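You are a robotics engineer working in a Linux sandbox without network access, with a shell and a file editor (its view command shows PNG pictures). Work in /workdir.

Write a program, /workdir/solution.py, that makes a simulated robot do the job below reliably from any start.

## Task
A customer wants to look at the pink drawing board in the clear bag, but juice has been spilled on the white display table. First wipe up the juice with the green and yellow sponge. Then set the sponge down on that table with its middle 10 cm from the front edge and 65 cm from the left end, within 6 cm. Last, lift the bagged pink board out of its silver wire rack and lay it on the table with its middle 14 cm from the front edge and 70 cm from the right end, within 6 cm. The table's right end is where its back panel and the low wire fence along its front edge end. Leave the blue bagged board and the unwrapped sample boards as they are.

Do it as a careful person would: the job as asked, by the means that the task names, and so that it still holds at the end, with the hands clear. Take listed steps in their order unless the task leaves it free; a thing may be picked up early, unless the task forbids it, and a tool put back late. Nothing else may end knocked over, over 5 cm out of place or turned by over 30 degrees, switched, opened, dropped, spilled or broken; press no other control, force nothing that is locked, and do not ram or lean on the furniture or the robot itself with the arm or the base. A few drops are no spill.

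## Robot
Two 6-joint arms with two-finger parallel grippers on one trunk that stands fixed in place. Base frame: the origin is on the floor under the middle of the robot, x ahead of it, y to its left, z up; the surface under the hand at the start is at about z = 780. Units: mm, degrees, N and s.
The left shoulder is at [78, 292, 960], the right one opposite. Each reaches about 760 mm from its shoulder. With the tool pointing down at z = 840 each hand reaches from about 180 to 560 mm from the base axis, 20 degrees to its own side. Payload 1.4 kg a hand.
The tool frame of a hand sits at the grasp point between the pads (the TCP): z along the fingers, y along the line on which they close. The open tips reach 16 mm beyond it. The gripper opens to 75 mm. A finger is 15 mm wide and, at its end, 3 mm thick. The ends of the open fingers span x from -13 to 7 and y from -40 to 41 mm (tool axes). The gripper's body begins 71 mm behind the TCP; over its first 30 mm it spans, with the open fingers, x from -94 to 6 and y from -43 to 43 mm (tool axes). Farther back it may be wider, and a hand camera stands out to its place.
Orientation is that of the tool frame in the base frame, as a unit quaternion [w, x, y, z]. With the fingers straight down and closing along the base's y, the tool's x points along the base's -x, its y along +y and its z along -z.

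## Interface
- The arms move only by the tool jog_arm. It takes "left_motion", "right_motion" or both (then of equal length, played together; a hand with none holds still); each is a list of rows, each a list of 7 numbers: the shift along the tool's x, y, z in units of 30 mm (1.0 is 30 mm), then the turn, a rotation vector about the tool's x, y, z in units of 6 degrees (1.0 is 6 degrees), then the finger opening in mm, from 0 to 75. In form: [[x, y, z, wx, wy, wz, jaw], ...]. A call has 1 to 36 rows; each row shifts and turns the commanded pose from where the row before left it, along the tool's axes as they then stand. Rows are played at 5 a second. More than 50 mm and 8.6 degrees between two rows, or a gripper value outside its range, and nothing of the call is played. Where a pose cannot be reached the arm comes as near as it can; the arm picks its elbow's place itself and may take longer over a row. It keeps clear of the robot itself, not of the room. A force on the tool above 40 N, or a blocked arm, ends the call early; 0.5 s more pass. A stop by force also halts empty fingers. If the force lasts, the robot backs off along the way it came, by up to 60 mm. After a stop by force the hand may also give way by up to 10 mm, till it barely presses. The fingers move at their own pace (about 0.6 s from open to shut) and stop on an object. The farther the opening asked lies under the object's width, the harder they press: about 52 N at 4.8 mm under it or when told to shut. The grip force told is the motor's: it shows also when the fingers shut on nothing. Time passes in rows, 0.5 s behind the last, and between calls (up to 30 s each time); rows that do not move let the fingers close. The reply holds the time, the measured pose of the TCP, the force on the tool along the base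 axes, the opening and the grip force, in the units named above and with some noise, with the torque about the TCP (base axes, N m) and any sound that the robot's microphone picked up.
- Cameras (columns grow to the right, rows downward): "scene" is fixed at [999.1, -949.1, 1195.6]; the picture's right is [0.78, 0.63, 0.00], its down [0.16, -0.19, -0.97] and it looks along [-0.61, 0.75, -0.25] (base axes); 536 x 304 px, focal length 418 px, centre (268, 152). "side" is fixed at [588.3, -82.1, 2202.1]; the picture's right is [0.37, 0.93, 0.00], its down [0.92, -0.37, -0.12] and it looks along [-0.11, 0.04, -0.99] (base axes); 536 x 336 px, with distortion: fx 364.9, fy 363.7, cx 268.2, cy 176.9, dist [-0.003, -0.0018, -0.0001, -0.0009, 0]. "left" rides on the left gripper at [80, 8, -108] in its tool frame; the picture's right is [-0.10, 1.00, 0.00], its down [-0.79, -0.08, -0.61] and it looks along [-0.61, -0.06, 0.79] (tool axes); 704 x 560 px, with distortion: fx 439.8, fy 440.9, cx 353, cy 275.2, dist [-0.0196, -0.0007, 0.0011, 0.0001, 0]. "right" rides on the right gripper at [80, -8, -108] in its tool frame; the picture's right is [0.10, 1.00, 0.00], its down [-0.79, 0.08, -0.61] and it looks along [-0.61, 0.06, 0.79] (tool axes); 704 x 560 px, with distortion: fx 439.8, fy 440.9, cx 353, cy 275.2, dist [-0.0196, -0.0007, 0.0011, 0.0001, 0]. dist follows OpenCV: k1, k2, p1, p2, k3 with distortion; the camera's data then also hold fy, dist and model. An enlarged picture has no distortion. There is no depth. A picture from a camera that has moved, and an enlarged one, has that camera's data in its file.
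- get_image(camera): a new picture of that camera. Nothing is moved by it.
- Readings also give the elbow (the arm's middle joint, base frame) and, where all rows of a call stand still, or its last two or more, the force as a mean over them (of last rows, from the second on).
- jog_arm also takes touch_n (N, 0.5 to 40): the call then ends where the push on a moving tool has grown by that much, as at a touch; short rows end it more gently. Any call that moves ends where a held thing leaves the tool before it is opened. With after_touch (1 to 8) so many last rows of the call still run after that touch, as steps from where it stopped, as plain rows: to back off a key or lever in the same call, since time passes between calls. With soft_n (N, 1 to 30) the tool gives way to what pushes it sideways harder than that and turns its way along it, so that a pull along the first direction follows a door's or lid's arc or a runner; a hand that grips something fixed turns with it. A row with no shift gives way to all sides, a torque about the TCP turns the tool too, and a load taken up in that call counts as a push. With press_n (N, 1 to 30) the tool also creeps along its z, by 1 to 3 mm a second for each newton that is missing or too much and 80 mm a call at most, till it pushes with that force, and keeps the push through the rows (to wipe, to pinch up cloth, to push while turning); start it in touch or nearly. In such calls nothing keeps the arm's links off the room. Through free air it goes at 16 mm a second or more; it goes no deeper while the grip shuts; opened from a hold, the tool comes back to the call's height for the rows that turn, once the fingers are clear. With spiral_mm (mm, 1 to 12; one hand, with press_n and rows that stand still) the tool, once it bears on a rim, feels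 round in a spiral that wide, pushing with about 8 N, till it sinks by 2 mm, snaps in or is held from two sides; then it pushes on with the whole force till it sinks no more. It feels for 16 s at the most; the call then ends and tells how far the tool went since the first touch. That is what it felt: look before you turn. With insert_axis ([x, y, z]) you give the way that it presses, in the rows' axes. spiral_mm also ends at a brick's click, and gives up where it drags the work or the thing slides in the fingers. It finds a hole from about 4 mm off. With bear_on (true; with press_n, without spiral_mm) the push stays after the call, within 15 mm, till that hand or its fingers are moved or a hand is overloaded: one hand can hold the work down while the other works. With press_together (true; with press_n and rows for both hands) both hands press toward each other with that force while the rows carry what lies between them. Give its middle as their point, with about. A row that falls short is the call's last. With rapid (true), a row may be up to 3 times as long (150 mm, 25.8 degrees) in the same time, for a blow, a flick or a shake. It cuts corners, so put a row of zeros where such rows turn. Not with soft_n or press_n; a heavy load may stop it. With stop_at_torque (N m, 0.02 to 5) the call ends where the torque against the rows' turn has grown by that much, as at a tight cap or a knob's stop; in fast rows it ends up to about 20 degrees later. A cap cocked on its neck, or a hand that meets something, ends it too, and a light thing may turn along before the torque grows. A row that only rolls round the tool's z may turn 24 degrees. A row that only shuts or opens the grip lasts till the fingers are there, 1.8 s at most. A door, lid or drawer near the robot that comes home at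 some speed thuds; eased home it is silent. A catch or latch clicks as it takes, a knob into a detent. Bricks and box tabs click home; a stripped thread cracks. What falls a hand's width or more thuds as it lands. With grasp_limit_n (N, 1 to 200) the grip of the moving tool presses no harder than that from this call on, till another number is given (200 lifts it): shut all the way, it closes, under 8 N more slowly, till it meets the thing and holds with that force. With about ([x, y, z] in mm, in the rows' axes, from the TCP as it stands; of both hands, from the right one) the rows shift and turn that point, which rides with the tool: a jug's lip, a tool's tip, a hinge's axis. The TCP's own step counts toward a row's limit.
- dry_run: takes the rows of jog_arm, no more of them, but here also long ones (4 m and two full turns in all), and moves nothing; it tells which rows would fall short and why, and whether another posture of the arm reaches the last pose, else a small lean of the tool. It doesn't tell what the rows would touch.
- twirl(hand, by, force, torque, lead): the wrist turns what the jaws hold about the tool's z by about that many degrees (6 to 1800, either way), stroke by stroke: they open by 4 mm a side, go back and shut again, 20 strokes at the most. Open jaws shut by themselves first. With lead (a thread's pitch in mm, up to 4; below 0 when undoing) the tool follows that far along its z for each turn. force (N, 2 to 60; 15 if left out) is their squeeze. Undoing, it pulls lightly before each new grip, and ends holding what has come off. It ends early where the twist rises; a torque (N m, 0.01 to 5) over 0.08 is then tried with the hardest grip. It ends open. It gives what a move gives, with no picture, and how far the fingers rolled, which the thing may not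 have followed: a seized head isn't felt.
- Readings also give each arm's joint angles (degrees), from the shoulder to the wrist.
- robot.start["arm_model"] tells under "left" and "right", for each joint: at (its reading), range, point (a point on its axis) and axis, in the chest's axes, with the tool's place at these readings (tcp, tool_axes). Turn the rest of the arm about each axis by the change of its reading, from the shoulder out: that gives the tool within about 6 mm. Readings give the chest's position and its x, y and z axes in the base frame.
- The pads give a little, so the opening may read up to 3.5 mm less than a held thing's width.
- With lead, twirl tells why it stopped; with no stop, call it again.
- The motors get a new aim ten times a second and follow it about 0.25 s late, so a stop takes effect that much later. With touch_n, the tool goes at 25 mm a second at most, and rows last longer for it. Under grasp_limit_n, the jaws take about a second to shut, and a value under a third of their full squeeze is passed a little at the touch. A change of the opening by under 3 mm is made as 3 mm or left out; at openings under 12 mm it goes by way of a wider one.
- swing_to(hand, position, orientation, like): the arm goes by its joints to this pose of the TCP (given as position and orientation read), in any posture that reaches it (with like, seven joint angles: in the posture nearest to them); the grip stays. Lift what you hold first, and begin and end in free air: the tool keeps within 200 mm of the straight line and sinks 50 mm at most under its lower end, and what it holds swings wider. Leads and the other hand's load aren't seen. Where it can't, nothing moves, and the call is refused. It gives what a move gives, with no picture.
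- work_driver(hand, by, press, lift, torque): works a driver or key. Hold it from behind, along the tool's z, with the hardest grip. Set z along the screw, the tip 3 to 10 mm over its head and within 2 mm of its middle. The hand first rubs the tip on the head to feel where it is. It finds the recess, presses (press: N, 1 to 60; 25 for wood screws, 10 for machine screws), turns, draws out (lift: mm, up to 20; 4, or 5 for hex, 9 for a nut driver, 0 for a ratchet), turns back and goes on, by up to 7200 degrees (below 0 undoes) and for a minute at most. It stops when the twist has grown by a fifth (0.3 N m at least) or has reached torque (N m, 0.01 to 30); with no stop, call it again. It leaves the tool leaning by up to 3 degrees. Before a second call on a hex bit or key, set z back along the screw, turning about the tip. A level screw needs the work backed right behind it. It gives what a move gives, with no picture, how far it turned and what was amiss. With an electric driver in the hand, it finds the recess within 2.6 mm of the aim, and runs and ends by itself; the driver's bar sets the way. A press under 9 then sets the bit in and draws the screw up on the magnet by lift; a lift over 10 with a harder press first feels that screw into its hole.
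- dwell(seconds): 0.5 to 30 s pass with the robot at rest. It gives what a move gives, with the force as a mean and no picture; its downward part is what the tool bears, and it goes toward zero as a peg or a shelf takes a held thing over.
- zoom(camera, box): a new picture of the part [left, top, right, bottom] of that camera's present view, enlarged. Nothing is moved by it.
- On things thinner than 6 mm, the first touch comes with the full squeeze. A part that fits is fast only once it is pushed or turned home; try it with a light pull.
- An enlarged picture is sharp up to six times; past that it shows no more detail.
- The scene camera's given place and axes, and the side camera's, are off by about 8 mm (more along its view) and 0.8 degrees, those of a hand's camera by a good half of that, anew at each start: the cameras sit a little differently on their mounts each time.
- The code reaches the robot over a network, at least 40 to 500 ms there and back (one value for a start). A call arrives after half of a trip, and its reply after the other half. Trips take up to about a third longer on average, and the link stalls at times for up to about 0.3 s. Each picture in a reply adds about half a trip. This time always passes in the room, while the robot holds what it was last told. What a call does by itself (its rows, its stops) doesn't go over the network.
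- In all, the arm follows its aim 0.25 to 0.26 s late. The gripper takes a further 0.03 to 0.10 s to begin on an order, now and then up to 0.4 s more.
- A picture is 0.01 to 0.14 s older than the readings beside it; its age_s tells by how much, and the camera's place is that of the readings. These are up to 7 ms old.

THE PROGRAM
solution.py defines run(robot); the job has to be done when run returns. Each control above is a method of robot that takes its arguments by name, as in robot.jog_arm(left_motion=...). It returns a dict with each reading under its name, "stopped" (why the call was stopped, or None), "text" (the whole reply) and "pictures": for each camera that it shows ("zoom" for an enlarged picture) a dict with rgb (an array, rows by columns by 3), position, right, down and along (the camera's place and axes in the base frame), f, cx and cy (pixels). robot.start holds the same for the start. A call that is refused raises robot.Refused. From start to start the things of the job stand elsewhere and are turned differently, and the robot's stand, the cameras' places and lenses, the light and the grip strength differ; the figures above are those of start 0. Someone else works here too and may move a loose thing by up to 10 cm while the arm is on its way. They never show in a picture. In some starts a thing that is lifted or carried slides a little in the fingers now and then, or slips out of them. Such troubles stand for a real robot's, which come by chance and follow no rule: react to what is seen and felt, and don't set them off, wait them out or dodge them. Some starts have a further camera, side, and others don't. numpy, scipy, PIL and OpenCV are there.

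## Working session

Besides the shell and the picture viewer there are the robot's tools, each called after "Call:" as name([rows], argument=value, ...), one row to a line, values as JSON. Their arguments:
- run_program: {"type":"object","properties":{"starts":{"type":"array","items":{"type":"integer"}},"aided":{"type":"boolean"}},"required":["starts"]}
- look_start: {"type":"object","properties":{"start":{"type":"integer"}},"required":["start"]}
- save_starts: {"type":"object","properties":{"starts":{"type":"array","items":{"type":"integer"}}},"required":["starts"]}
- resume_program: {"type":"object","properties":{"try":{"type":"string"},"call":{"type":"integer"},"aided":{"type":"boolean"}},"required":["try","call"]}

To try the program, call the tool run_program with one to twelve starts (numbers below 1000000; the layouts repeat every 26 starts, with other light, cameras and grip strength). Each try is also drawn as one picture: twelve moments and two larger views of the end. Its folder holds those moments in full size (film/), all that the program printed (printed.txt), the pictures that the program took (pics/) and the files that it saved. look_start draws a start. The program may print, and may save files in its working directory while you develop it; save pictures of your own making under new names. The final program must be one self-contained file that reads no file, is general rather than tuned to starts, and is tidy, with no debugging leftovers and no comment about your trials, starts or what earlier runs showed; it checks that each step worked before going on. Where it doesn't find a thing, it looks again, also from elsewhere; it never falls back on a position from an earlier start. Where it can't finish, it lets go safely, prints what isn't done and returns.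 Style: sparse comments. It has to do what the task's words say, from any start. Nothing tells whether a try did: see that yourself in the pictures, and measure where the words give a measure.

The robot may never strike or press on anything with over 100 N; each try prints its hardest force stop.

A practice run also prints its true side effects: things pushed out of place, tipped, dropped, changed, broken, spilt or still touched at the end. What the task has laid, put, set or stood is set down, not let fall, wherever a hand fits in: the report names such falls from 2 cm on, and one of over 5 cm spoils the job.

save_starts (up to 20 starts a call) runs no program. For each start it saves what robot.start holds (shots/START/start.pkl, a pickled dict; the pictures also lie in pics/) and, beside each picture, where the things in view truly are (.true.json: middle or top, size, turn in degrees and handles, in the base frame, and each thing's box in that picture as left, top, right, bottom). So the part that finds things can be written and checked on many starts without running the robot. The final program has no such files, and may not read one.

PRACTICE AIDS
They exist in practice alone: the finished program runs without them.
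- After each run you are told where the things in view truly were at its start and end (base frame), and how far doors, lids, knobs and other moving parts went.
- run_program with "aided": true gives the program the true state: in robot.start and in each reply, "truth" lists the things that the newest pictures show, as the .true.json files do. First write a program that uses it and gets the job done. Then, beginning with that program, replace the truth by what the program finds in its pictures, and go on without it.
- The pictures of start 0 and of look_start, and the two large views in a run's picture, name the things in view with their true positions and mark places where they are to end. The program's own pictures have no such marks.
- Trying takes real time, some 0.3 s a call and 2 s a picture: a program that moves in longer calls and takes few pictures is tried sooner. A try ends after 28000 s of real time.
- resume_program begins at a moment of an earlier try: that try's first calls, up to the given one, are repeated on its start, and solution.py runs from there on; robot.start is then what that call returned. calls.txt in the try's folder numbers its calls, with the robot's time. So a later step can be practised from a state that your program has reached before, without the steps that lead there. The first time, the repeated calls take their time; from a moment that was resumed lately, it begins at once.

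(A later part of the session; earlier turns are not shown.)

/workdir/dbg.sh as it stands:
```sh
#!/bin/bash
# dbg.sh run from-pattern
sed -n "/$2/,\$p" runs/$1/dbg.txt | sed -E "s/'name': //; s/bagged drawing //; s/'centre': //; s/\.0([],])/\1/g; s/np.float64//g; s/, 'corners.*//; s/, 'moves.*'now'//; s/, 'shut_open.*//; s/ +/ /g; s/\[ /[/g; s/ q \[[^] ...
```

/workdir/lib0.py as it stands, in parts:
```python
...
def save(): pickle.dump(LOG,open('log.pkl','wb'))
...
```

Call:
run_program(starts=[26,28,30,31,58,35,40,46,105,219,330,441], aided=true)

```text
start 26: the program ran to its end; ended at 192 s after 125 calls; force stops 0; side effects: none; picture: runs/023_start26/film.png
truly, at the start (base frame, mm): sponge middle [493.0, 415.0, 796.0]; display table front top [535.0, 400.0, 780.0], turned -90.0 degrees; bagged drawing board middle [418.0, -422.0, 908.0], turned -90.0 degrees
truly, at the end (base frame, mm): sponge middle [499.0, 449.0, 796.0]; display table front top [535.0, 400.0, 780.0], turned -90.0 degrees; bagged drawing board middle [527.0, 24.0, 798.0], turned 89.0 degrees; header card middle [522.0, 278.0, 794.0], turned to 0.8 degrees (shut 0.0, open 90.0)
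truly, parts that move: header card turns from 0 (shut) to 90 (open) degrees: 14.2 at the start, -72.8 to 38.7 on the way, 0.8 at the end; eraser slider slides from 0 (shut) to 250 (open) mm: 0 at the start, 0 to 0 on the way, 0 at the end; doodle pad slider slides from 0 (shut) to 126 (open) mm: 0 at the start, 0 to 0 on the way, 0 at the end; eighth counting bead slides from 0 (shut) to 49 (open) mm: 0 at the start, 0 to 0 on the way, 0 at the end; seventh counting bead slides from 0 (shut) to 49 (open) mm: 0 at the start, 0 to 0 on the way, 0 at the end; sixth counting bead slides from 0 (shut) to 49 (open) mm: 0 at the start, 0 to 0 on the way, 0 at the end

start 28: the program ran to its end; ended at 205 s after 128 calls; force stops 0; side effects: none; picture: runs/023_start28/film.png
truly, at the start (base frame, mm): sponge middle [558.0, 373.0, 796.0]; display table front top [585.0, 400.0, 780.0], turned -90.0 degrees; bagged drawing board middle [468.0, -422.0, 908.0], turned -90.0 degrees
truly, at the end (base frame, mm): sponge middle [552.0, 448.0, 796.0]; display table front top [585.0, 400.0, 780.0], turned -90.0 degrees; bagged drawing board middle [578.0, 22.0, 798.0], turned 91.0 degrees; header card middle [564.0, 275.0, 794.0], turned to 0.8 degrees (shut 0.0, open 90.0)
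truly, parts that move: header card turns from 0 (shut) to 90 (open) degrees: 14.2 at the start, -76.3 to 38.4 on the way, 0.8 at the end; eraser slider slides from 0 (shut) to 250 (open) mm: 0 at the start, 0 to 0 on the way, 0 at the end; doodle pad slider slides from 0 (shut) to 126 (open) mm: 0 at the start, 0 to 0 on the way, 0 at the end; eighth counting bead slides from 0 (shut) to 49 (open) mm: 0 at the start, 0 to 0 on the way, 0 at the end; seventh counting bead slides from 0 (shut) to 49 (open) mm: 0 at the start, 0 to 0 on the way, 0 at the end; sixth counting bead slides from 0 (shut) to 49 (open) mm: 0 at the start, 0 to 0 on the way, 0 at the end

start 30: the program ran to its end; ended at 192 s after 125 calls; force stops 0; side effects: none; picture: runs/023_start30/film.png
truly, at the start (base frame, mm): sponge middle [472.0, 240.0, 796.0]; display table front top [535.0, 350.0, 780.0], turned -90.0 degrees; bagged drawing board middle [418.0, -472.0, 908.0], turned -90.0 degrees
truly, at the end (base frame, mm): sponge middle [499.0, 404.0, 796.0]; display table front top [535.0, 350.0, 780.0], turned -90.0 degrees; bagged drawing board middle [527.0, -36.0, 798.0], turned 98.0 degrees; header card middle [483.0, 213.0, 794.0], turned to 0.8 degrees (shut 0.0, open 90.0)
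truly, parts that move: header card turns from 0 (shut) to 90 (open) degrees: 14.2 at the start, -66.9 to 39 on the way, 0.8 at the end; eraser slider slides from 0 (shut) to 250 (open) mm: 0 at the start, 0 to 0 on the way, 0 at the end; doodle pad slider slides from 0 (shut) to 126 (open) mm: 0 at the start, 0 to 0 on the way, 0 at the end

start 31: the program ran to its end; ended at 258 s after 140 calls; force stops 0; side effects: none; picture: runs/023_start31/film.png
truly, at the start (base frame, mm): sponge middle [484.0, 380.0, 796.0]; display table front top [535.0, 400.0, 780.0], turned -90.0 degrees; bagged drawing board middle [418.0, -422.0, 908.0], turned -90.0 degrees
truly, at the end (base frame, mm): sponge middle [498.0, 448.0, 796.0]; display table front top [535.0, 400.0, 780.0], turned -90.0 degrees; bagged drawing board middle [530.0, 22.0, 798.0], turned 91.0 degrees; header card middle [518.0, 275.0, 794.0], turned to 0.8 degrees (shut 0.0, open 90.0)
truly, parts that move: header card turns from 0 (shut) to 90 (open) degrees: 14.2 at the start, -68 to 39.9 on the way, 0.8 at the end; eraser slider slides from 0 (shut) to 250 (open) mm: 0 at the start, 0 to 0 on the way, 0 at the end; doodle pad slider slides from 0 (shut) to 126 (open) mm: 0 at the start, 0 to 0 on the way, 0 at the end

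start 58: the program ran to its end; ended at 173 s after 99 calls; force stops 0; side effects: sponge on the floor; sponge was dropped, not set down; sponge was let fall 96 cm into its place; picture: runs/023_start58/film.png
truly, at the start (base frame, mm): sponge middle [435.0, 393.0, 796.0]; display table front top [535.0, 450.0, 780.0], turned -90.0 degrees; bagged drawing board middle [417.0, -377.0, 908.0], turned -92.0 degrees; three-hoop board rack middle [583.0, -416.0, 864.0], turned -90.0 degrees; small gift box lid middle [770.0, 25.0, 848.0], turned -86.0 degrees; small gift box middle [770.0, 25.0, 819.0], turned -86.0 degrees; carded letter set middle [406.0, -58.0, 524.0], turned -90.0 degrees; carded letter set middle [393.0, -54.0, 524.0], turned -90.0 degrees; carded letter set middle [381.0, -50.0, 524.0], turned -90.0 degrees; carded letter set middle [368.0, -58.0, 524.0], turned -90.0 degrees; carded letter set middle [356.0, -54.0, 524.0], turned -90.0 degrees; carded letter set middle [343.0, -50.0, 524.0], turned -90.0 degrees; header card middle [415.0, -628.0, 930.0], turned to 16.1 degrees (shut 0.0, open 90.0)
truly, at the end (base frame, mm): sponge middle [271.0, 236.0, 32.0]; display table front top [535.0, 450.0, 780.0], turned -90.0 degrees; bagged drawing board middle [417.0, -377.0, 908.0], turned -92.0 degrees
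truly, parts that move: header card turns from 0 (shut) to 90 (open) degrees: 16.1 at the start, 16.1 to 16.1 on the way, 16.1 at the end; eraser slider slides from 0 (shut) to 250 (open) mm: 0 at the start, 0 to 0 on the way, 0 at the end; doodle pad slider slides from 0 (shut) to 126 (open) mm: 0 at the start, 0 to 0 on the way, 0 at the end; eighth counting bead slides from 0 (shut) to 49 (open) mm: 0 at the start, 0 to 0 on the way, 0 at the end
Not done: set the sponge down, lay the board on the table, check the sponge's place (the sponge was not found).

start 35: the program ran to its end; ended at 219 s after 139 calls; force stops 0; side effects: none; picture: runs/023_start35/film.png
truly, at the start (base frame, mm): sponge middle [436.0, 346.0, 796.0]; display table front top [535.0, 450.0, 780.0], turned -90.0 degrees; bagged drawing board middle [418.0, -372.0, 908.0], turned -90.0 degrees; three-hoop board rack middle [583.0, -416.0, 864.0], turned -90.0 degrees; small gift box lid middle [770.0, 25.0, 848.0], turned -86.0 degrees; small gift box middle [770.0, 25.0, 819.0], turned -86.0 degrees; carded letter set middle [406.0, -58.0, 524.0], turned -90.0 degrees; carded letter set middle [393.0, -54.0, 524.0], turned -90.0 degrees; carded letter set middle [381.0, -50.0, 524.0], turned -90.0 degrees; carded letter set middle [368.0, -58.0, 524.0], turned -90.0 degrees; carded letter set middle [356.0, -54.0, 524.0], turned -90.0 degrees; carded letter set middle [343.0, -50.0, 524.0], turned -90.0 degrees; header card middle [421.0, -624.0, 922.0], turned to 14.2 degrees (shut 0.0, open 90.0)
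truly, at the end (base frame, mm): sponge middle [501.0, 498.0, 796.0]; display table front top [535.0, 450.0, 780.0], turned -90.0 degrees; bagged drawing board middle [526.0, 68.0, 798.0], turned 91.0 degrees; header card middle [514.0, 321.0, 794.0], turned to 0.8 degrees (shut 0.0, open 90.0)
truly, parts that move: header card turns from 0 (shut) to 90 (open) degrees: 14.2 at the start, -68.9 to 37.5 on the way, 0.8 at the end; eraser slider slides from 0 (shut) to 250 (open) mm: 0 at the start, 0 to 0 on the way, 0 at the end; doodle pad slider slides from 0 (shut) to 126 (open) mm: 0 at the start, 0 to 0 on the way, 0 at the end; eighth counting bead slides from 0 (shut) to 49 (open) mm: 0 at the start, 0 to 0 on the way, 0 at the end; seventh counting bead slides from 0 (shut) to 49 (open) mm: 0 at the start, 0 to 0 on the way, 0 at the end

start 40: the program ran to its end; ended at 195 s after 127 calls; force stops 0; side effects: none; picture: runs/023_start40/film.png
truly, at the start (base frame, mm): sponge middle [506.0, 294.0, 796.0]; display table front top [585.0, 350.0, 780.0], turned -90.0 degrees; bagged drawing board middle [468.0, -472.0, 908.0], turned -90.0 degrees
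truly, at the end (base frame, mm): sponge middle [553.0, 399.0, 796.0]; display table front top [585.0, 350.0, 780.0], turned -90.0 degrees; bagged drawing board middle [578.0, -25.0, 798.0], turned 98.0 degrees; header card middle [536.0, 225.0, 794.0], turned to 0.8 degrees (shut 0.0, open 90.0)
truly, parts that move: header card turns from 0 (shut) to 90 (open) degrees: 14.2 at the start, -57.7 to 38.8 on the way, 0.8 at the end; eraser slider slides from 0 (shut) to 250 (open) mm: 0 at the start, 0 to 0 on the way, 0 at the end; doodle pad slider slides from 0 (shut) to 126 (open) mm: 0 at the start, 0 to 0 on the way, 0 at the end; eighth counting bead slides from 0 (shut) to 49 (open) mm: 0 at the start, 0 to 0 on the way, 0 at the end; seventh counting bead slides from 0 (shut) to 49 (open) mm: 0 at the start, 0 to 0 on the way, 0 at the end; sixth counting bead slides from 0 (shut) to 49 (open) mm: 0 at the start, 0 to 0 on the way, 0 at the end

start 46: the program ran to its end; ended at 227 s after 125 calls; force stops 0; side effects: sponge was dropped, not set down; sponge was let fall 5 cm into its place; picture: runs/023_start46/film.png
truly, at the start (base frame, mm): sponge middle [486.0, 455.0, 796.0]; display table front top [585.0, 450.0, 780.0], turned -90.0 degrees; bagged drawing board middle [468.0, -372.0, 908.0], turned -90.0 degrees; header card middle [471.0, -624.0, 922.0], turned to 14.2 degrees (shut 0.0, open 90.0); tall gift box lid middle [365.0, -765.0, 962.0], turned -72.0 degrees; tall gift box middle [365.0, -765.0, 931.0], turned -72.0 degrees; large shallow gift box lid middle [339.0, -768.0, 863.0], turned -87.0 degrees; large shallow gift box middle [339.0, -768.0, 852.0], turned -87.0 degrees; large deep gift box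 lid middle [336.0, -761.0, 801.0], turned -90.0 degrees; large deep gift box middle [336.0, -761.0, 783.0], turned -90.0 degrees; three-hoop board rack middle [633.0, -416.0, 864.0], turned -90.0 degrees
truly, at the end (base frame, mm): sponge middle [549.0, 520.0, 796.0]; display table front top [585.0, 450.0, 780.0], turned -90.0 degrees; bagged drawing board middle [581.0, 69.0, 798.0], turned 91.0 degrees; header card middle [567.0, 322.0, 794.0], turned to 0.8 degrees (shut 0.0, open 90.0)
truly, parts that move: header card turns from 0 (shut) to 90 (open) degrees: 14.2 at the start, -69.8 to 37.5 on the way, 0.8 at the end; eraser slider slides from 0 (shut) to 250 (open) mm: 0 at the start, 0 to 0 on the way, 0 at the end; doodle pad slider slides from 0 (shut) to 126 (open) mm: 0 at the start, 0 to 0 on the way, 0 at the end; eighth counting bead slides from 0 (shut) to 49 (open) mm: 0 at the start, 0 to 0 on the way, 0 at the end

start 105: the program ran to its end; ended at 200 s after 124 calls; force stops 0; side effects: none; picture: runs/023_start105/film.png
truly, at the start (base frame, mm): sponge middle [478.0, 265.0, 796.0]; display table front top [585.0, 400.0, 780.0], turned -90.0 degrees; bagged drawing board middle [468.0, -422.0, 908.0], turned -90.0 degrees
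truly, at the end (base frame, mm): sponge middle [546.0, 450.0, 796.0]; display table front top [585.0, 400.0, 780.0], turned -90.0 degrees; bagged drawing board middle [579.0, 27.0, 798.0], turned 91.0 degrees; header card middle [564.0, 280.0, 794.0], turned to 0.8 degrees (shut 0.0, open 90.0)
truly, parts that move: header card turns from 0 (shut) to 90 (open) degrees: 14.2 at the start, -75.9 to 38.7 on the way, 0.8 at the end; eraser slider slides from 0 (shut) to 250 (open) mm: 0 at the start, 0 to 0 on the way, 0 at the end; doodle pad slider slides from 0 (shut) to 126 (open) mm: 0 at the start, 0 to 0 on the way, 0 at the end; eighth counting bead slides from 0 (shut) to 49 (open) mm: 0 at the start, 0 to 0 on the way, 0 at the end

start 219: the program ran to its end; ended at 256 s after 130 calls; force stops 0; side effects: none; picture: runs/023_start219/film.png
truly, at the start (base frame, mm): sponge middle [438.0, 474.0, 796.0]; display table front top [535.0, 450.0, 780.0], turned -90.0 degrees; bagged drawing board middle [418.0, -372.0, 908.0], turned -90.0 degrees; three-hoop board rack middle [583.0, -416.0, 864.0], turned -90.0 degrees; small gift box lid middle [770.0, 25.0, 848.0], turned -86.0 degrees; small gift box middle [770.0, 25.0, 819.0], turned -86.0 degrees; carded letter set middle [406.0, -58.0, 524.0], turned -90.0 degrees; carded letter set middle [393.0, -54.0, 524.0], turned -90.0 degrees; carded letter set middle [381.0, -50.0, 524.0], turned -90.0 degrees; carded letter set middle [368.0, -58.0, 524.0], turned -90.0 degrees; carded letter set middle [356.0, -54.0, 524.0], turned -90.0 degrees; carded letter set middle [343.0, -50.0, 524.0], turned -90.0 degrees; header card middle [421.0, -624.0, 922.0], turned to 14.2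 degrees (shut 0.0, open 90.0)
truly, at the end (base frame, mm): sponge middle [499.0, 495.0, 796.0]; display table front top [535.0, 450.0, 780.0], turned -90.0 degrees; bagged drawing board middle [529.0, 61.0, 798.0], turned 91.0 degrees; header card middle [514.0, 314.0, 794.0], turned to 0.8 degrees (shut 0.0, open 90.0)
truly, parts that move: header card turns from 0 (shut) to 90 (open) degrees: 14.2 at the start, -70.7 to 40.2 on the way, 0.8 at the end; eraser slider slides from 0 (shut) to 250 (open) mm: 0 at the start, 0 to 0 on the way, 0 at the end; doodle pad slider slides from 0 (shut) to 126 (open) mm: 0 at the start, 0 to 0 on the way, 0 at the end; eighth counting bead slides from 0 (shut) to 49 (open) mm: 0 at the start, 0 to 0 on the way, 0 at the end; seventh counting bead slides from 0 (shut) to 49 (open) mm: 0 at the start, 0 to 0 on the way, 0 at the end

start 330: the program ran to its end; ended at 201 s after 124 calls; force stops 0; side effects: none; picture: runs/023_start330/film.png
truly, at the start (base frame, mm): sponge middle [462.0, 313.0, 796.0]; display table front top [535.0, 400.0, 780.0], turned -90.0 degrees; bagged drawing board middle [418.0, -422.0, 908.0], turned -90.0 degrees
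truly, at the end (base frame, mm): sponge middle [496.0, 450.0, 796.0]; display table front top [535.0, 400.0, 780.0], turned -90.0 degrees; bagged drawing board middle [531.0, 26.0, 798.0], turned 90.0 degrees; header card middle [520.0, 279.0, 794.0], turned to 0.8 degrees (shut 0.0, open 90.0)
truly, parts that move: header card turns from 0 (shut) to 90 (open) degrees: 14.2 at the start, -65.7 to 39.1 on the way, 0.8 at the end; eraser slider slides from 0 (shut) to 250 (open) mm: 0 at the start, 0 to 0 on the way, 0 at the end; doodle pad slider slides from 0 (shut) to 126 (open) mm: 0 at the start, 0 to 0 on the way, 0 at the end; eighth counting bead slides from 0 (shut) to 49 (open) mm: 0 at the start, 0 to 0 on the way, 0 at the end

start 441: the program ran to its end; ended at 191 s after 126 calls; force stops 0; side effects: none; picture: runs/023_start441/film.png
truly, at the start (base frame, mm): sponge middle [480.0, 266.0, 796.0]; display table front top [535.0, 400.0, 780.0], turned -90.0 degrees; bagged drawing board middle [418.0, -422.0, 908.0], turned -90.0 degrees
truly, at the end (base frame, mm): sponge middle [500.0, 452.0, 796.0]; display table front top [535.0, 400.0, 780.0], turned -90.0 degrees; bagged drawing board middle [528.0, 31.0, 798.0], turned 92.0 degrees; header card middle [509.0, 283.0, 794.0], turned to 0.8 degrees (shut 0.0, open 90.0)
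truly, parts that move: header card turns from 0 (shut) to 90 (open) degrees: 14.2 at the start, -68.6 to 38.2 on the way, 0.8 at the end; eraser slider slides from 0 (shut) to 250 (open) mm: 0 at the start, 0 to 0 on the way, 0 at the end; doodle pad slider slides from 0 (shut) to 126 (open) mm: 0 at the start, 0 to 0 on the way, 0 at the end; eighth counting bead slides from 0 (shut) to 49 (open) mm: 0 at the start, 0 to 0 on the way, 0 at the end
```

```bash
cd /workdir && python sum.py 023 | cut -c1-330; echo; ./dbg.sh 023_start58 "goals" 175 | head -70
```

```text
26 cost ['13.3', '18.2'] stand [0. 0.] enderr [3. 9.] sponge [ 4. -1.] board [-8. 24.] 89.0 slips 0 regrasps 0 wet ['0'] inhand [100, 101, 100, 98, 98, 104, 103] rot ['-2.9'] [] leant [] drag [486, 482, 479] stops 0
28 cost ['38.3', '22.9'] stand [50.  0.] enderr [-1.  3.] sponge [ 7. -2.] board [-7. 22.] 91.0 slips 0 regrasps 0 wet ['0'] inhand [93, 93, 92, 90, 89, 85, 85] rot ['-0.6'] [] leant [] drag [537, 532, 531] stops 0
30 cost ['20.4', '21.0'] stand [  0. -50.] enderr [2. 6.] sponge [4. 4.] board [-8. 14.] 98.0 slips 0 regrasps 0 wet ['0'] inhand [103, 104, 103, 103, 100, 99, 97] rot ['-8.7'] [] leant [] drag [487, 484, 483] stops 0
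31 cost ['17.1', '21.5', '44.1'] stand [0. 0.] enderr [-1.  7.] sponge [ 3. -2.] board [-5. 22.] 91.0 slips 0 regrasps 0 wet ['0'] inhand [106, 107, 106, 106, 105, 109, 109] rot ['1.4'] [] leant [] drag [483, 479, 476] stops 0
35 cost ['12.8', '23.4', '44.1'] stand [ 0. 50.] enderr [-4.  1.] sponge [ 6. -2.] board [-9. 18.] 91.0 slips 0 regrasps 0 wet ['0'] inhand [107, 107, 106, 107, 102, 100, 99] rot ['-8.4'] [] leant [] drag [484, 481, 478] stops 0
40 cost ['17.3', '29.9'] stand [ 50. -50.] enderr [-3. 14.] sponge [ 8. -1.] board [-7. 25.] 98.0 slips 0 regrasps 0 wet ['0'] inhand [116, 117, 118, 121, 116, 121, 120] rot ['-9.6'] [] leant [] drag [536, 529, 529] stops 0
46 cost ['16.3', '12.3'] stand [50. 50.] enderr [1. 9.] sponge [ 4. 20.] board [-4. 19.] 91.0 slips 0 regrasps 0 wet ['0'] inhand [106, 106, 107, 107, 105, 110, 108] rot ['-10.'] [] leant [] drag [536, 533, 530] stops 0
58 cost ['17.5', '36.0', '63.6'] stand [ 0. 50.] enderr [ 0. 13.] sponge [-224. -264.] board [-118. -427.] -92.0 slips 0 regrasps 0 wet ['0'] inhand [] rot [] ['the sponge was not found'] leant [] drag [] stops 0
105 cost ['21.1', '24.3'] stand [50.  0.] enderr [-4.  6.] sponge [1. 0.] board [-6. 27.] 91.0 slips 0 regrasps 0 wet ['0'] inhand [97, 97, 96, 94, 93, 94, 94] rot ['-0.4'] [] leant [] drag [537, 534, 532] stops 0
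219 cost ['25.6', '18.5'] stand [ 0. 50.] enderr [-0.  2.] sponge [ 4. -5.] board [-6. 11.] 91.0 slips 0 regrasps 0 wet ['0'] inhand [107, 107, 106, 106, 102, 102, 101] rot ['-2.5'] [] leant [] drag [488, 486, 481] stops 0
330 cost ['15.2', '22.4'] stand [0. 0.] enderr [-1. 13.] sponge [1. 0.] board [-4. 26.] 90.0 slips 0 regrasps 0 wet ['0'] inhand [106, 106, 106, 106, 107, 114, 113] rot ['-3.1'] [] leant [] drag [487, 485, 484] stops 0
441 cost ['17.5', '33.9'] stand [0. 0.] enderr [-5.  5.] sponge [5. 2.] board [-7. 31.] 92.0 slips 0 regrasps 0 wet ['0'] inhand [97, 98, 97, 96, 102, 107, 105] rot ['-3.4'] [] leant [] drag [491, 489, 486] stops 0

[52] goals [100. 500.4] [140. 62.9]
[53] left play 2 p [-109.4 298.9 285.6] err [-2.6 -1. -0.7 0.1 -0.2 0.5] F [-1.5 0.2 -1.3] w 74.9 
[54] spill [80. 162. 0.] [152. 240. 0.]
[55] left play 1 p [-109.4 298.7 285.6] err [-2.6 -1.2 -0.7 0.2 -0.2 0.6] F [2. -0.4 1.8] w 74.9 
[56] sponge [((0.9), array([38.4, 392.4, 16. ]), 67, 60.0), ((0.9), array([38.4, 392.4, 16. ]), 67, 60.0)]
[57] left play 10 p [17.4 340.6 121.5] err [-0.9 -1.3 -3.3 0.7 0.5 0. ] F [-0.1 -1.4 3.5] w 74.9 
[58] sponge [((1.4), array([40.1, 392.9, 16. ]), 65, 60.0)]
[58] truth {'sponge', [435, 393, 796]
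[59] left play 5 p [32.1 372.1 66.5] err [-2.5 -1.4 -3.8 0.3 -0.3 -0.2] F [0.6 -1.5 2.2] w 74.9 
[60] left play 1 p [31.3 372.1 61.8] err [0.1 -0.7 0.1 0.3 -0.3 -0.2] F [0.7 -0.7 3. ] w 74.9 
[61] sponge [((1.1), array([39.6, 392.5, 16. ]), 65, 60.0)]
[61] truth {'sponge', [435, 393, 796]
[62] left play 3 p [39.6 392.9 22.2] err [0.1 0.2 0.9 0.1 -0.1 -0. ] F [-1.1 -0.5 2.3] w 74.9 
[63] left play 3 {'grasp_limit_n': 12} p [40.1 392.6 22.1] err [0.2 -0.4 1. 0.1 -0.2 0.1] F [-1.6 -0.4 2. ] w 41.4 
[64] left play 3 p [40.4 392.6 22.7] err [-0.2 -0.7 0.5 0.2 -0.3 0. ] F [-0.3 -0.2 2.6] w 41.4 
[65] left play 3 p [58.6 393.6 49.5] err [-0.8 1.7 -0.7 0.3 -0.2 0.1] F [-4.9 -0.5 -1.1] w 36.7 
[66] left play 13 p [83.4 292.4 52. ] err [2.2 2.1 -0.1 -0.4 0.3 -0.4] F [-5.4 0.9 -0.9] w 36.7 
[67] left play 19 p [82.7 132. 44.4] err [7. 4.5 5.9 -1. 1.1 0.4] F [-0.1 0.4 -3.1] w 36.7 
[68] left play 6 p [97.5 289.5 48.1] err [3.6 -0.8 3.6 0.1 0.8 -0. ] F [4.9 0.3 -1.4] w 36.7 
[69] left play 19 p [96.2 131.8 43.6] err [7.8 4.2 6.3 -0.8 1. 0.4] F [-2.7 2.2 -2.2] w 36.7 
[70] left play 6 p [111.1 288.5 47.8] err [4. -1.8 3.7 -0.1 0.6 -0.1] F [7. -1.8 -2.3] w 36.7 
[71] left play 19 p [109.8 131.2 43.3] err [8.2 3.6 6.5 -0.5 1.1 0.3] F [-3.6 1.9 -3.7] w 36.7 
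[72] left play 6 p [124.5 290.1 48. ] err [4.6 -0.3 3.1 -0.1 0.7 -0.4] F [4.2 -0.6 -1.9] w 36.7 
[73] left play 19 p [123.5 131.6 42.7] err [8.8 3.9 6.8 -0.8 1.1 0.5] F [-0.9 0.2 -4.2] w 36.7 
[74] left play 13 p [98.8 499.4 53.3] err [0.8 -1.2 -0.7 -0.2 -0.2 0.1] F [-4.9 -4. 0.7] w 36.7 
[75] right play 7 p [-155.7 -140.6 338.9] err [-2.6 -0.2 -3.3 0.1 -1.1 0.5] F [0.5 -0.7 0.5] w 74.9 
[76] wet 0 1.0
[77] right play 7 p [-109.6 -298.2 394.1] err [2.6 1.3 1.3 -0.4 1. -0.8] F [-0.4 0.8 -2.9] w 74.9 
[78] left play 4 p [101.9 502.1 27.1] err [-4.4 1.9 -4.5 -0.4 -0.5 0.1] F [-0.2 0.1 1.6] w 36.7 
[79] left play 3 p [101.6 501. 25.3] err [-3.4 0.8 -3. -0.4 -0.5 0.3] F [0.6 0.5 1.7] w 74.9 
[80] left play 4 p [96.4 498.4 99.9] err [8.3 -2.7 8. 0.6 1.1 -0.5] F [-0.1 0.1 -2.2] w 74.9 
[81] text ['heard: thud, thud']
[81] left play 9 p [-108.9 299.9 284.4] err [-2.8 0. 0.6 0.4 -0.1 0.2] F [3.3 1.5 4.3] w 74.9 
[82] sponge []
[83] left play 4 p [-121.3 204.9 303.1] err [2.1 -0.7 3.4 0.2 0.7 -0.2] F [0.3 1.3 -1. ] w 74.9 
[84] sponge []
[85] left play 7 p [-123.1 372.4 286.4] err [-1.8 -0.2 -1.7 0.2 -0.7 0.5] F [1.9 1.3 4. ] w 74.9 
[86] sponge []
[87] left play 4 p [-121.6 272.1 298. ] err [0.2 0.5 -0.7 0.2 -0.2 -0.6] F [1.6 1.7 2.5] w 74.9 
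[88] sponge []
[89] left play 4 p [-144.3 183.3 317.2] err [2.6 -0.4 3. 0.1 0.6 -0.2] F [0.8 2.9 -0.8] w 74.9 
[90] sponge []
[91] left play 7 p [-123.7 342.8 299.6] err [-0.8 0.6 -2.1 0.1 -0.7 0.4] F [0.6 -1.4 0.7] w 74.9 
[92] sponge []
[93] left play 1 p [-122.7 329.1 296.9] err [1.4 1.1 0.1 0.1 -0.1 -0.3] F [1.8 -0.1 3.1] w 74.9 
[94] sponge []
[95] left play 4 p [-119.1 237.8 318.4] err [2.4 0.3 1.8 0.2 0.4 -0.5] F [-0.6 0.1 -4.7] w 74.9 
[96] sponge []
[97] left play 7 p [-143. 395.8 296.9] err [-0. 0.2 0.5 0.2 -0.1 0.3] F [1. -1.8 2.2] w 74.9 
[98] sponge []
[98] Traceback (most recent call last):
 File "solution.py", line 965, in run
 step()
 ~~~~^^
 File "solution.py", line 772, in set_sponge_down
 if self.sponge_depth is None and np.linalg.norm(self.look_for_sponge()[0][:2, 3] - self.sponge_goal) < 30:
 ~~~~~~~~~~~~~~~~~~~~^^
 File "solution.py", line 669, in look_for_sponge
 return first(map(find_sponge, self.left.looks(OVER_TABLE)), "the sponge")
 File "solution.py", line 627, in first
 raise Trouble(missing + " was not found")
<run_path>.Trouble: the sponge was not found

[99] right play 5 p [25.5 -211.5 486.3] err [0.9 -0.5 -1.8 -0.1 0.4 -0.3] F [2.8 -0.3 5.8] w 74.9 
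[99] cpu 5.545390048
```

```bash
cd /workdir && ./dbg.sh 023_start46 "goals" 175 | head -48
```

```text
[37] goals [100. 501.2] [140. 58.7]
[38] left play 1 p [-158.2 302.4 292.2] err [-4.1 0.2 0.9 -0.1 -0. 0.5] F [3.6 0.9 3.9] w 74.9 
[39] spill [80. 164. 0.] [150. 242. 0.]
[40] left play 1 p [-158.9 302.5 291.7] err [-3.3 0.3 1.2 0. 0.1 0.4] F [2.1 0.2 2.2] w 74.9 
[41] sponge [((0.8), array([39.9, 456.1, 16. ]), -61, 60.0), ((0.8), array([39.9, 456.1, 16. ]), 119, 60.0), ((2.7), array([26.7, 448.3, 30. ]), 118, 32.0), ((2.7), array([26.
[42] left play 9 p [11.9 503.5 120.7] err [-1.2 -1.7 -2.1 0.1 0.6 -0.1] F [-9.3 -7.2 -1.9] w 74.9 
[43] sponge [((1.5), array([41.1, 459.4, 16. ]), 119, 60.0)]
[43] truth {'sponge', [486, 455, 796]
[44] left play 5 p [30.7 483.4 69.1] err [-0.5 2.5 -7.9 -0.7 0.6 0.8] F [-0.3 1.3 1.1] w 74.9 
[45] left play 1 p [31. 479.3 61.5] err [0.1 0.8 0.5 -0.1 -0.1 -0.1] F [3.7 4.3 1.2] w 74.9 
[46] sponge [((1.3), array([41.5, 457.9, 16. ]), 119, 60.0)]
[46] truth {'sponge', [486, 455, 796]
[47] left play 4 p [41.9 457. 22.8] err [-0.7 -0.1 0.7 -0.4 -0.1 -0.2] F [-1.3 -0.3 1.3] w 74.9 
[48] left play 3 {'grasp_limit_n': 12} p [40.9 454.9 20.6] err [-0.8 -2. 3.2 0.4 -0.6 -0.8] F [-2.1 -1. 1.2] w 40.3 
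[49] left play 3 p [40.9 454.9 20.6] err [-0.8 -2. 3.2 0.4 -0.6 -0.8] F [-0.1 0.6 1.8] w 40.3 
[50] left play 3 p [60.2 453.9 49.2] err [-1.2 0.5 -3.1 -0.4 -0. 0.2] F [-4.1 -1.1 1.1] w 44.2 
[51] left play 9 p [83.1 292.1 47.7] err [4.3 -0.2 3.7 0.5 0.8 0.2] F [-2.9 0.6 -1.5] w 41.0 
[52] left play 19 p [82.1 131.9 44.6] err [7.1 2.4 5.6 -0.4 1. 0.4] F [0.6 0.5 -2.5] w 41.0 
[53] left play 6 p [95.8 290. 48.7] err [4. -2.4 2.6 -0.2 0.9 -0.3] F [0.7 -0.2 -1.1] w 41.0 
[54] left play 19 p [95.3 132. 44.6] err [7.2 2.4 5.5 -0.6 0.8 0.5] F [0.3 -0.1 -4.2] w 41.0 
[55] left play 6 p [109.5 289. 46.6] err [4.6 -3.3 4.7 -0.1 0.8 0.1] F [-2.4 -0.6 -2.7] w 41.0 
[56] left play 19 p [108.6 132.6 45. ] err [7.1 3. 5.1 -0.7 0.9 0.3] F [-4.4 1.9 -2.4] w 41.0 
[57] left play 6 p [122.3 291. 47.3] err [5. -1.5 3.7 -0.3 0.9 -0.1] F [0.5 -0.6 -1.1] w 41.0 
[58] left play 19 p [121.3 133. 43.5] err [8.5 3.3 6. -0.5 1.2 0.3] F [-0.2 0.6 -1.7] w 41.0 
[59] left play 13 p [100.9 500.9 57.4] err [-3. -0.2 -3.3 -0.6 -0.1 -0.2] F [-5.8 -3.4 -0.8] w 41.0 
[60] right play 7 p [-213.3 -130.8 344. ] err [-2.5 0.7 -1.8 -0.1 -1.1 0.1] F [0. -0.8 2.1] w 74.9 
[61] wet 0 1.0
[62] right play 7 p [-162. -295. 402.3] err [2.2 0. 2.9 0.1 1. -0.1] F [0.4 1.7 -3.1] w 74.9 
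[63] left play 4 p [101.6 501.2 28.5] err [-5.1 0.2 -5.7 -0.6 -0.1 -0.2] F [0.3 -0.3 1.9] w 41.0 
[64] left play 3 p [101.9 501.2 28.3] err [-5.3 0.3 -5.3 -0.3 -0.3 -0.1] F [-2.2 -1.5 0.9] w 74.9 
[65] left play 3 p [99. 498.2 103.1] err [4.3 -3.1 6.6 0.4 0.8 -0.2] F [-1.9 -1.7 -2.7] w 74.9 
[66] left play 10 p [-159.5 301.2 294. ] err [-3.4 -0.9 -1.3 0.3 -0.4 0.5] F [0.4 1.4 1.2] w 74.9 
[67] sponge [((1.3), array([101.8, 519.5, 16. ]), 176, 60.0), ((1.3), array([101.8, 519.5, 16. ]), 176, 60.0)]
[67] truth {'sponge', [549, 520, 796]
[68] left play 21 p [-102.8 163.2 531.4] err [-0.9 0.9 -0.3 -0.2 -0.2 -0.4] F [1.8 0.7 -0.8] w 74.9 
[69] right play 20 p [-81.5 -358.9 436.8] err [-1.8 -1. 0.5 -0. -0.1 -0.4] F [2.1 -0.5 4.4] w 74.9 
[70] board [25.3 -368.2 127. ] axes [0.3 57.3 -0.5] [45.5 0.1 34.8] misfit 0.7 score 0.7
[70] truth {'board', [468, -372, 908], 'yaw': -90, 'tilt': 128, 'foot_top_z': [782, 1033]}
[71] right play 8 p [-124.6 -372.9 324. ] err [1. 0.6 1. 0. 0.3 0.2] F [1.9 -1.5 3.5] w 74.9 
[72] board [24.7 -368.8 128.8] axes [0.1 57.3 -0. ] [45.6 -0.1 34.7] misfit 0.7 score 0.67
[72] truth {'board', [468, -372, 908], 'yaw': -90, 'tilt': 128, 'foot_top_z': [782, 1033]}
[73] right play 4 p [-90.8 -376.7 281. ] err [-0.2 0.3 -2.6 -0.4 -0.2 -0.2] F [-0.5 2.1 1. ] w 74.9 
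[74] right play 1 p [-89.5 -376.7 277.2] err [-0.2 -0.9 1.2 0.3 0.2 -0.1] F [-0.5 0.1 -0.6] w 74.9 
[75] board [24.7 -368.9 129.2] axes [0.1 57.3 -0.1] [45.6 0. 34.7] misfit 0.6 score 0.67
[75] truth {'board', [468, -372, 908], 'yaw': -90, 'tilt': 128, 'foot_top_z': [782, 1033]}
[76] right play 6 p [-35.6 -376.2 211.4] err [0.4 1.8 -1.5 0.2 0.2 -0.2] F [-0.9 0.8 1. ] w 74.9 
[77] right play 3 {'grasp_limit_n': 200} p [-35.4 -376.9 209.3] err [-0.3 0.8 0.4 0. 0.1 0.2] F [0.1 -1.1 1.9] w 35.3 
[79] inhand [12.3 0.7 106.1] w 35.3 [468, -372, 908] -90.0 128 [783, 1033] [14.4]
```

```bash
cd /workdir && cat > solution.py <<'E'
from PIL import Image
import numpy as np
def run(robot):
    ims=[]
    def snap():
        r=robot.get_image(camera="left"); a=Image.fromarray(r["pictures"]["left"]["rgb"]).resize((528,420))
        for t in r.get("truth",[]):
            if 'sponge' in t['name']: print({k:v for k,v in t.items() if k!='box'}, r['left_position'], r['left_orientation'], r['left_width'])
        z=robot.zoom(camera="scene", box=[340,90,460,170])
        ims.append(np.vstack([np.array(a),np.array(Image.fromarray(z["pictures"]["zoom"]["rgb"]).resize((528,352)))]))
    snap()
    robot.jog_arm(left_motion=[[0,0,0,0,0,0,75]]*3); snap()
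    robot.jog_arm(left_motion=[[0.5*0.7,0,-0.866*0.7,0,0,0,75]]*3); snap()
    Image.fromarray(np.hstack(ims)).save("z.png")
E
```

```text
(no output)
```

Call:
resume_program(try="023_start58", call=78, aided=true)

```text
start 58: the program crashed; ended at 149 s after 1 calls; force stops 0; side effects: sponge is still touched; picture: runs/024_start58/film.png
truly, at the start (base frame, mm): sponge middle [435.0, 393.0, 796.0]; display table front top [535.0, 450.0, 780.0], turned -90.0 degrees; bagged drawing board middle [417.0, -377.0, 908.0], turned -92.0 degrees; three-hoop board rack middle [583.0, -416.0, 864.0], turned -90.0 degrees; small gift box lid middle [770.0, 25.0, 848.0], turned -86.0 degrees; small gift box middle [770.0, 25.0, 819.0], turned -86.0 degrees; carded letter set middle [406.0, -58.0, 524.0], turned -90.0 degrees; carded letter set middle [393.0, -54.0, 524.0], turned -90.0 degrees; carded letter set middle [381.0, -50.0, 524.0], turned -90.0 degrees; carded letter set middle [368.0, -58.0, 524.0], turned -90.0 degrees; carded letter set middle [356.0, -54.0, 524.0], turned -90.0 degrees; carded letter set middle [343.0, -50.0, 524.0], turned -90.0 degrees; header card middle [415.0, -628.0, 930.0], turned to 16.1 degrees (shut 0.0, open 90.0)
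truly, at the end (base frame, mm): sponge middle [498.0, 501.0, 798.0]; display table front top [535.0, 450.0, 780.0], turned -90.0 degrees; bagged drawing board middle [417.0, -377.0, 908.0], turned -92.0 degrees; eraser slider middle [689.0, 495.0, 810.0], slid to 0.0 (shut 0.0, open 250.0); round magnet stamp middle [757.0, 553.0, 807.0], turned 90.0 degrees; square magnet stamp middle [805.0, 557.0, 807.0], turned 90.0 degrees; sample drawing board middle [820.0, 370.0, 795.0], turned -90.0 degrees; doodle pad slider middle [688.0, 798.0, 796.0], slid to 0.0 (shut 0.0, open 126.0); triangle magnet stamp middle [853.0, 553.0, 807.0], turned 90.0 degrees; sample doodle pad middle [772.0, 736.0, 788.0], turned -90.0 degrees; leaf picture middle [343.0, 270.0, 534.0], turned -90.0 degrees; eighth counting bead middle [845.0, 718.0, 791.0], slid to 0.0 (shut 0.0, open 49.0); seventh counting bead middle [845.0, 730.0, 791.0], slid to 0.0 (shut 0.0, open 49.0); sixth counting bead middle [845.0, 742.0, 791.0], slid to 0.0 (shut 0.0, open 49.0); fifth counting bead middle [845.0, 753.0, 791.0], slid to 0.0 (shut 0.0, open 49.0); header card middle [415.0, -628.0, 930.0], turned to 16.1 degrees (shut 0.0, open 90.0)
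truly, parts that move: header card turns from 0 (shut) to 90 (open) degrees: 16.1 at the start, 16.1 to 16.1 on the way, 16.1 at the end; eraser slider slides from 0 (shut) to 250 (open) mm: 0 at the start, 0 to 0 on the way, 0 at the end; doodle pad slider slides from 0 (shut) to 126 (open) mm: 0 at the start, 0 to 0 on the way, 0 at the end; eighth counting bead slides from 0 (shut) to 49 (open) mm: 0 at the start, 0 to 0 on the way, 0 at the end; seventh counting bead slides from 0 (shut) to 49 (open) mm: 0 at the start, 0 to 0 on the way, 0 at the end; sixth counting bead slides from 0 (shut) to 49 (open) mm: 0 at the start, 0 to 0 on the way, 0 at the end; fifth counting bead slides from 0 (shut) to 49 (open) mm: 0 at the start, 0 to 0 on the way, 0 at the end
Traceback (most recent call last):
  File "solution.py", line 11, in run
    snap()
    ~~~~^^
  File "solution.py", line 8, in snap
    if 'sponge' in t['name']: print({k:v for k,v in t.items() if k!='box'}, r['left_position'], r['left_orientation'], r['left_width'])
                                                                            ~^^^^^^^^^^^^^^^^^
KeyError: 'left_position'
```

Call:
resume_program(try="023_start46", call=63, aided=true)

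```text
start 46: the program crashed; ended at 124 s after 1 calls; force stops 0; side effects: sponge is still touched; picture: runs/025_start46/film.png
truly, at the start (base frame, mm): sponge middle [486.0, 455.0, 796.0]; display table front top [585.0, 450.0, 780.0], turned -90.0 degrees; bagged drawing board middle [468.0, -372.0, 908.0], turned -90.0 degrees; header card middle [471.0, -624.0, 922.0], turned to 14.2 degrees (shut 0.0, open 90.0); tall gift box lid middle [365.0, -765.0, 962.0], turned -72.0 degrees; tall gift box middle [365.0, -765.0, 931.0], turned -72.0 degrees; large shallow gift box lid middle [339.0, -768.0, 863.0], turned -87.0 degrees; large shallow gift box middle [339.0, -768.0, 852.0], turned -87.0 degrees; large deep gift box lid middle [336.0, -761.0, 801.0], turned -90.0 degrees; large deep gift box middle [336.0, -761.0, 783.0], turned -90.0 degrees; three-hoop board rack middle [633.0, -416.0, 864.0], turned -90.0 degrees
truly, at the end (base frame, mm): sponge middle [546.0, 499.0, 804.0]; display table front top [585.0, 450.0, 780.0], turned -90.0 degrees; bagged drawing board middle [468.0, -372.0, 908.0], turned -90.0 degrees; eraser slider middle [739.0, 495.0, 810.0], slid to 0.0 (shut 0.0, open 250.0); round magnet stamp middle [807.0, 553.0, 807.0], turned 90.0 degrees; square magnet stamp middle [855.0, 557.0, 807.0], turned 90.0 degrees; sample drawing board middle [870.0, 370.0, 795.0], turned -90.0 degrees; triangle magnet stamp middle [903.0, 553.0, 807.0], turned 90.0 degrees; sample doodle pad middle [822.0, 736.0, 788.0], turned -90.0 degrees; leaf picture middle [393.0, 270.0, 534.0], turned -90.0 degrees; eighth counting bead middle [895.0, 718.0, 791.0], slid to 0.0 (shut 0.0, open 49.0); seventh counting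 bead middle [895.0, 730.0, 791.0], slid to 0.0 (shut 0.0, open 49.0); sixth counting bead middle [895.0, 742.0, 791.0], slid to 0.0 (shut 0.0, open 49.0); fifth counting bead middle [895.0, 753.0, 791.0], slid to 0.0 (shut 0.0, open 49.0); magnet pen middle [860.0, 193.0, 805.0], turned 0.0 degrees
truly, parts that move: header card turns from 0 (shut) to 90 (open) degrees: 14.2 at the start, 14.2 to 14.2 on the way, 14.2 at the end; eraser slider slides from 0 (shut) to 250 (open) mm: 0 at the start, 0 to 0 on the way, 0 at the end; eighth counting bead slides from 0 (shut) to 49 (open) mm: 0 at the start, 0 to 0 on the way, 0 at the end; seventh counting bead slides from 0 (shut) to 49 (open) mm: 0 at the start, 0 to 0 on the way, 0 at the end; sixth counting bead slides from 0 (shut) to 49 (open) mm: 0 at the start, 0 to 0 on the way, 0 at the end; fifth counting bead slides from 0 (shut) to 49 (open) mm: 0 at the start, 0 to 0 on the way, 0 at the end
Traceback (most recent call last):
  File "solution.py", line 11, in run
    snap()
    ~~~~^^
  File "solution.py", line 8, in snap
    if 'sponge' in t['name']: print({k:v for k,v in t.items() if k!='box'}, r['left_position'], r['left_orientation'], r['left_width'])
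                                                                            ~^^^^^^^^^^^^^^^^^
KeyError: 'left_position'
```

```bash
cd /workdir && sed -i "s/, r\['left_position'\], r\['left_orientation'\], r\['left_width'\])/)/" solution.py && cat solution.py
```

```text
from PIL import Image
import numpy as np
def run(robot):
    ims=[]
    def snap():
        r=robot.get_image(camera="left"); a=Image.fromarray(r["pictures"]["left"]["rgb"]).resize((528,420))
        for t in r.get("truth",[]):
            if 'sponge' in t['name']: print({k:v for k,v in t.items() if k!='box'})
        z=robot.zoom(camera="scene", box=[340,90,460,170])
        ims.append(np.vstack([np.array(a),np.array(Image.fromarray(z["pictures"]["zoom"]["rgb"]).resize((528,352)))]))
    snap()
    robot.jog_arm(left_motion=[[0,0,0,0,0,0,75]]*3); snap()
    robot.jog_arm(left_motion=[[0.5*0.7,0,-0.866*0.7,0,0,0,75]]*3); snap()
    Image.fromarray(np.hstack(ims)).save("z.png")
```

Call:
resume_program(try="023_start58", call=78, aided=true)

```text
start 58: the program ran to its end; ended at 154 s after 8 calls; force stops 0; side effects: none; picture: runs/026_start58/film.png
truly, at the start (base frame, mm): sponge middle [435.0, 393.0, 796.0]; display table front top [535.0, 450.0, 780.0], turned -90.0 degrees; bagged drawing board middle [417.0, -377.0, 908.0], turned -92.0 degrees; three-hoop board rack middle [583.0, -416.0, 864.0], turned -90.0 degrees; small gift box lid middle [770.0, 25.0, 848.0], turned -86.0 degrees; small gift box middle [770.0, 25.0, 819.0], turned -86.0 degrees; carded letter set middle [406.0, -58.0, 524.0], turned -90.0 degrees; carded letter set middle [393.0, -54.0, 524.0], turned -90.0 degrees; carded letter set middle [381.0, -50.0, 524.0], turned -90.0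 degrees; carded letter set middle [368.0, -58.0, 524.0], turned -90.0 degrees; carded letter set middle [356.0, -54.0, 524.0], turned -90.0 degrees; carded letter set middle [343.0, -50.0, 524.0], turned -90.0 degrees; header card middle [415.0, -628.0, 930.0], turned to 16.1 degrees (shut 0.0, open 90.0)
truly, at the end (base frame, mm): sponge middle [497.0, 500.0, 796.0]; display table front top [535.0, 450.0, 780.0], turned -90.0 degrees; bagged drawing board middle [417.0, -377.0, 908.0], turned -92.0 degrees; eraser slider middle [689.0, 495.0, 810.0], slid to 0.0 (shut 0.0, open 250.0); round magnet stamp middle [757.0, 553.0, 807.0], turned 90.0 degrees; square magnet stamp middle [805.0, 557.0, 807.0], turned 90.0 degrees; leaf picture middle [390.0, 270.0, 534.0], turned -90.0 degrees; doodle pad slider middle [688.0, 798.0, 796.0], slid to 0.0 (shut 0.0, open 126.0); leaf picture middle [405.0, 265.0, 534.0], turned -90.0 degrees; leaf picture middle [374.0, 260.0, 534.0], turned -90.0 degrees; leaf picture middle [343.0, 270.0, 534.0], turned -90.0 degrees; sample drawing board middle [820.0, 370.0, 795.0], turned -90.0 degrees; sample doodle pad middle [772.0, 736.0, 788.0], turned -90.0 degrees; triangle magnet stamp middle [853.0, 553.0, 807.0], turned 90.0 degrees; header card middle [415.0, -628.0, 930.0], turned to 16.1 degrees (shut 0.0, open 90.0)
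truly, parts that move: header card turns from 0 (shut) to 90 (open) degrees: 16.1 at the start, 16.1 to 16.1 on the way, 16.1 at the end; eraser slider slides from 0 (shut) to 250 (open) mm: 0 at the start, 0 to 0 on the way, 0 at the end; doodle pad slider slides from 0 (shut) to 126 (open) mm: 0 at the start, 0 to 0 on the way, 0 at the end; eighth counting bead slides from 0 (shut) to 49 (open) mm: 0 at the start, 0 to 0 on the way, 0 at the end; seventh counting bead slides from 0 (shut) to 49 (open) mm: 0 at the start, 0 to 0 on the way, 0 at the end; sixth counting bead slides from 0 (shut) to 49 (open) mm: 0 at the start, 0 to 0 on the way, 0 at the end; fifth counting bead slides from 0 (shut) to 49 (open) mm: 0 at the start, 0 to 0 on the way, 0 at the end
{'name': 'sponge', 'centre': [498.0, 501.0, 798.0], 'corners': [[545.0, 525.0, 788.0], [462.0, 540.0, 787.0], [451.0, 476.0, 785.0], [534.0, 462.0, 786.0]], 'top_z': 818.0}
{'name': 'sponge', 'centre': [499.0, 501.0, 796.0], 'corners': [[548.0, 523.0, 783.0], [460.0, 538.0, 783.0], [449.0, 479.0, 783.0], [538.0, 464.0, 783.0]], 'top_z': 812.0}
{'name': 'sponge', 'centre': [497.0, 500.0, 796.0], 'corners': [[544.0, 525.0, 809.0], [455.0, 533.0, 783.0], [449.0, 474.0, 809.0], [538.0, 465.0, 797.0]], 'top_z': 812.0}
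```

Call:
resume_program(try="023_start46", call=63, aided=true)

```text
start 46: the program ran to its end; ended at 129 s after 8 calls; force stops 0; side effects: none; picture: runs/027_start46/film.png
truly, at the start (base frame, mm): sponge middle [486.0, 455.0, 796.0]; display table front top [585.0, 450.0, 780.0], turned -90.0 degrees; bagged drawing board middle [468.0, -372.0, 908.0], turned -90.0 degrees; header card middle [471.0, -624.0, 922.0], turned to 14.2 degrees (shut 0.0, open 90.0); tall gift box lid middle [365.0, -765.0, 962.0], turned -72.0 degrees; tall gift box middle [365.0, -765.0, 931.0], turned -72.0 degrees; large shallow gift box lid middle [339.0, -768.0, 863.0], turned -87.0 degrees; large shallow gift box middle [339.0, -768.0, 852.0], turned -87.0 degrees; large deep gift box lid middle [336.0, -761.0, 801.0], turned -90.0 degrees; large deep gift box middle [336.0, -761.0, 783.0], turned -90.0 degrees; three-hoop board rack middle [633.0, -416.0, 864.0], turned -90.0 degrees
truly, at the end (base frame, mm): sponge middle [547.0, 498.0, 796.0]; display table front top [585.0, 450.0, 780.0], turned -90.0 degrees; bagged drawing board middle [468.0, -372.0, 908.0], turned -90.0 degrees; eraser slider middle [739.0, 495.0, 810.0], slid to 0.0 (shut 0.0, open 250.0); round magnet stamp middle [807.0, 553.0, 807.0], turned 90.0 degrees; square magnet stamp middle [855.0, 557.0, 807.0], turned 90.0 degrees; leaf picture middle [440.0, 270.0, 534.0], turned -90.0 degrees; leaf picture middle [455.0, 265.0, 534.0], turned -90.0 degrees; sample drawing board middle [870.0, 370.0, 795.0], turned -90.0 degrees; leaf picture middle [424.0, 260.0, 534.0], turned -90.0 degrees; leaf picture middle [393.0, 270.0, 534.0], turned -90.0 degrees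; sample doodle pad middle [822.0, 736.0, 788.0], turned -90.0 degrees; triangle magnet stamp middle [903.0, 553.0, 807.0], turned 90.0 degrees
truly, parts that move: header card turns from 0 (shut) to 90 (open) degrees: 14.2 at the start, 14.2 to 14.2 on the way, 14.2 at the end; eraser slider slides from 0 (shut) to 250 (open) mm: 0 at the start, 0 to 0 on the way, 0 at the end; eighth counting bead slides from 0 (shut) to 49 (open) mm: 0 at the start, 0 to 0 on the way, 0 at the end; seventh counting bead slides from 0 (shut) to 49 (open) mm: 0 at the start, 0 to 0 on the way, 0 at the end; sixth counting bead slides from 0 (shut) to 49 (open) mm: 0 at the start, 0 to 0 on the way, 0 at the end; fifth counting bead slides from 0 (shut) to 49 (open) mm: 0 at the start, 0 to 0 on the way, 0 at the end; fourth counting bead slides from 0 (shut) to 49 (open) mm: 0 at the start, 0 to 0 on the way, 0 at the end
{'name': 'sponge', 'centre': [546.0, 499.0, 804.0], 'corners': [[592.0, 524.0, 792.0], [509.0, 537.0, 791.0], [499.0, 475.0, 791.0], [582.0, 461.0, 792.0]], 'top_z': 822.0}
{'name': 'sponge', 'centre': [547.0, 498.0, 796.0], 'corners': [[596.0, 520.0, 783.0], [507.0, 535.0, 783.0], [497.0, 476.0, 783.0], [586.0, 461.0, 783.0]], 'top_z': 812.0}
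{'name': 'sponge', 'centre': [547.0, 498.0, 796.0], 'corners': [[596.0, 520.0, 797.0], [507.0, 535.0, 783.0], [497.0, 476.0, 783.0], [586.0, 461.0, 783.0]], 'top_z': 812.0}
```

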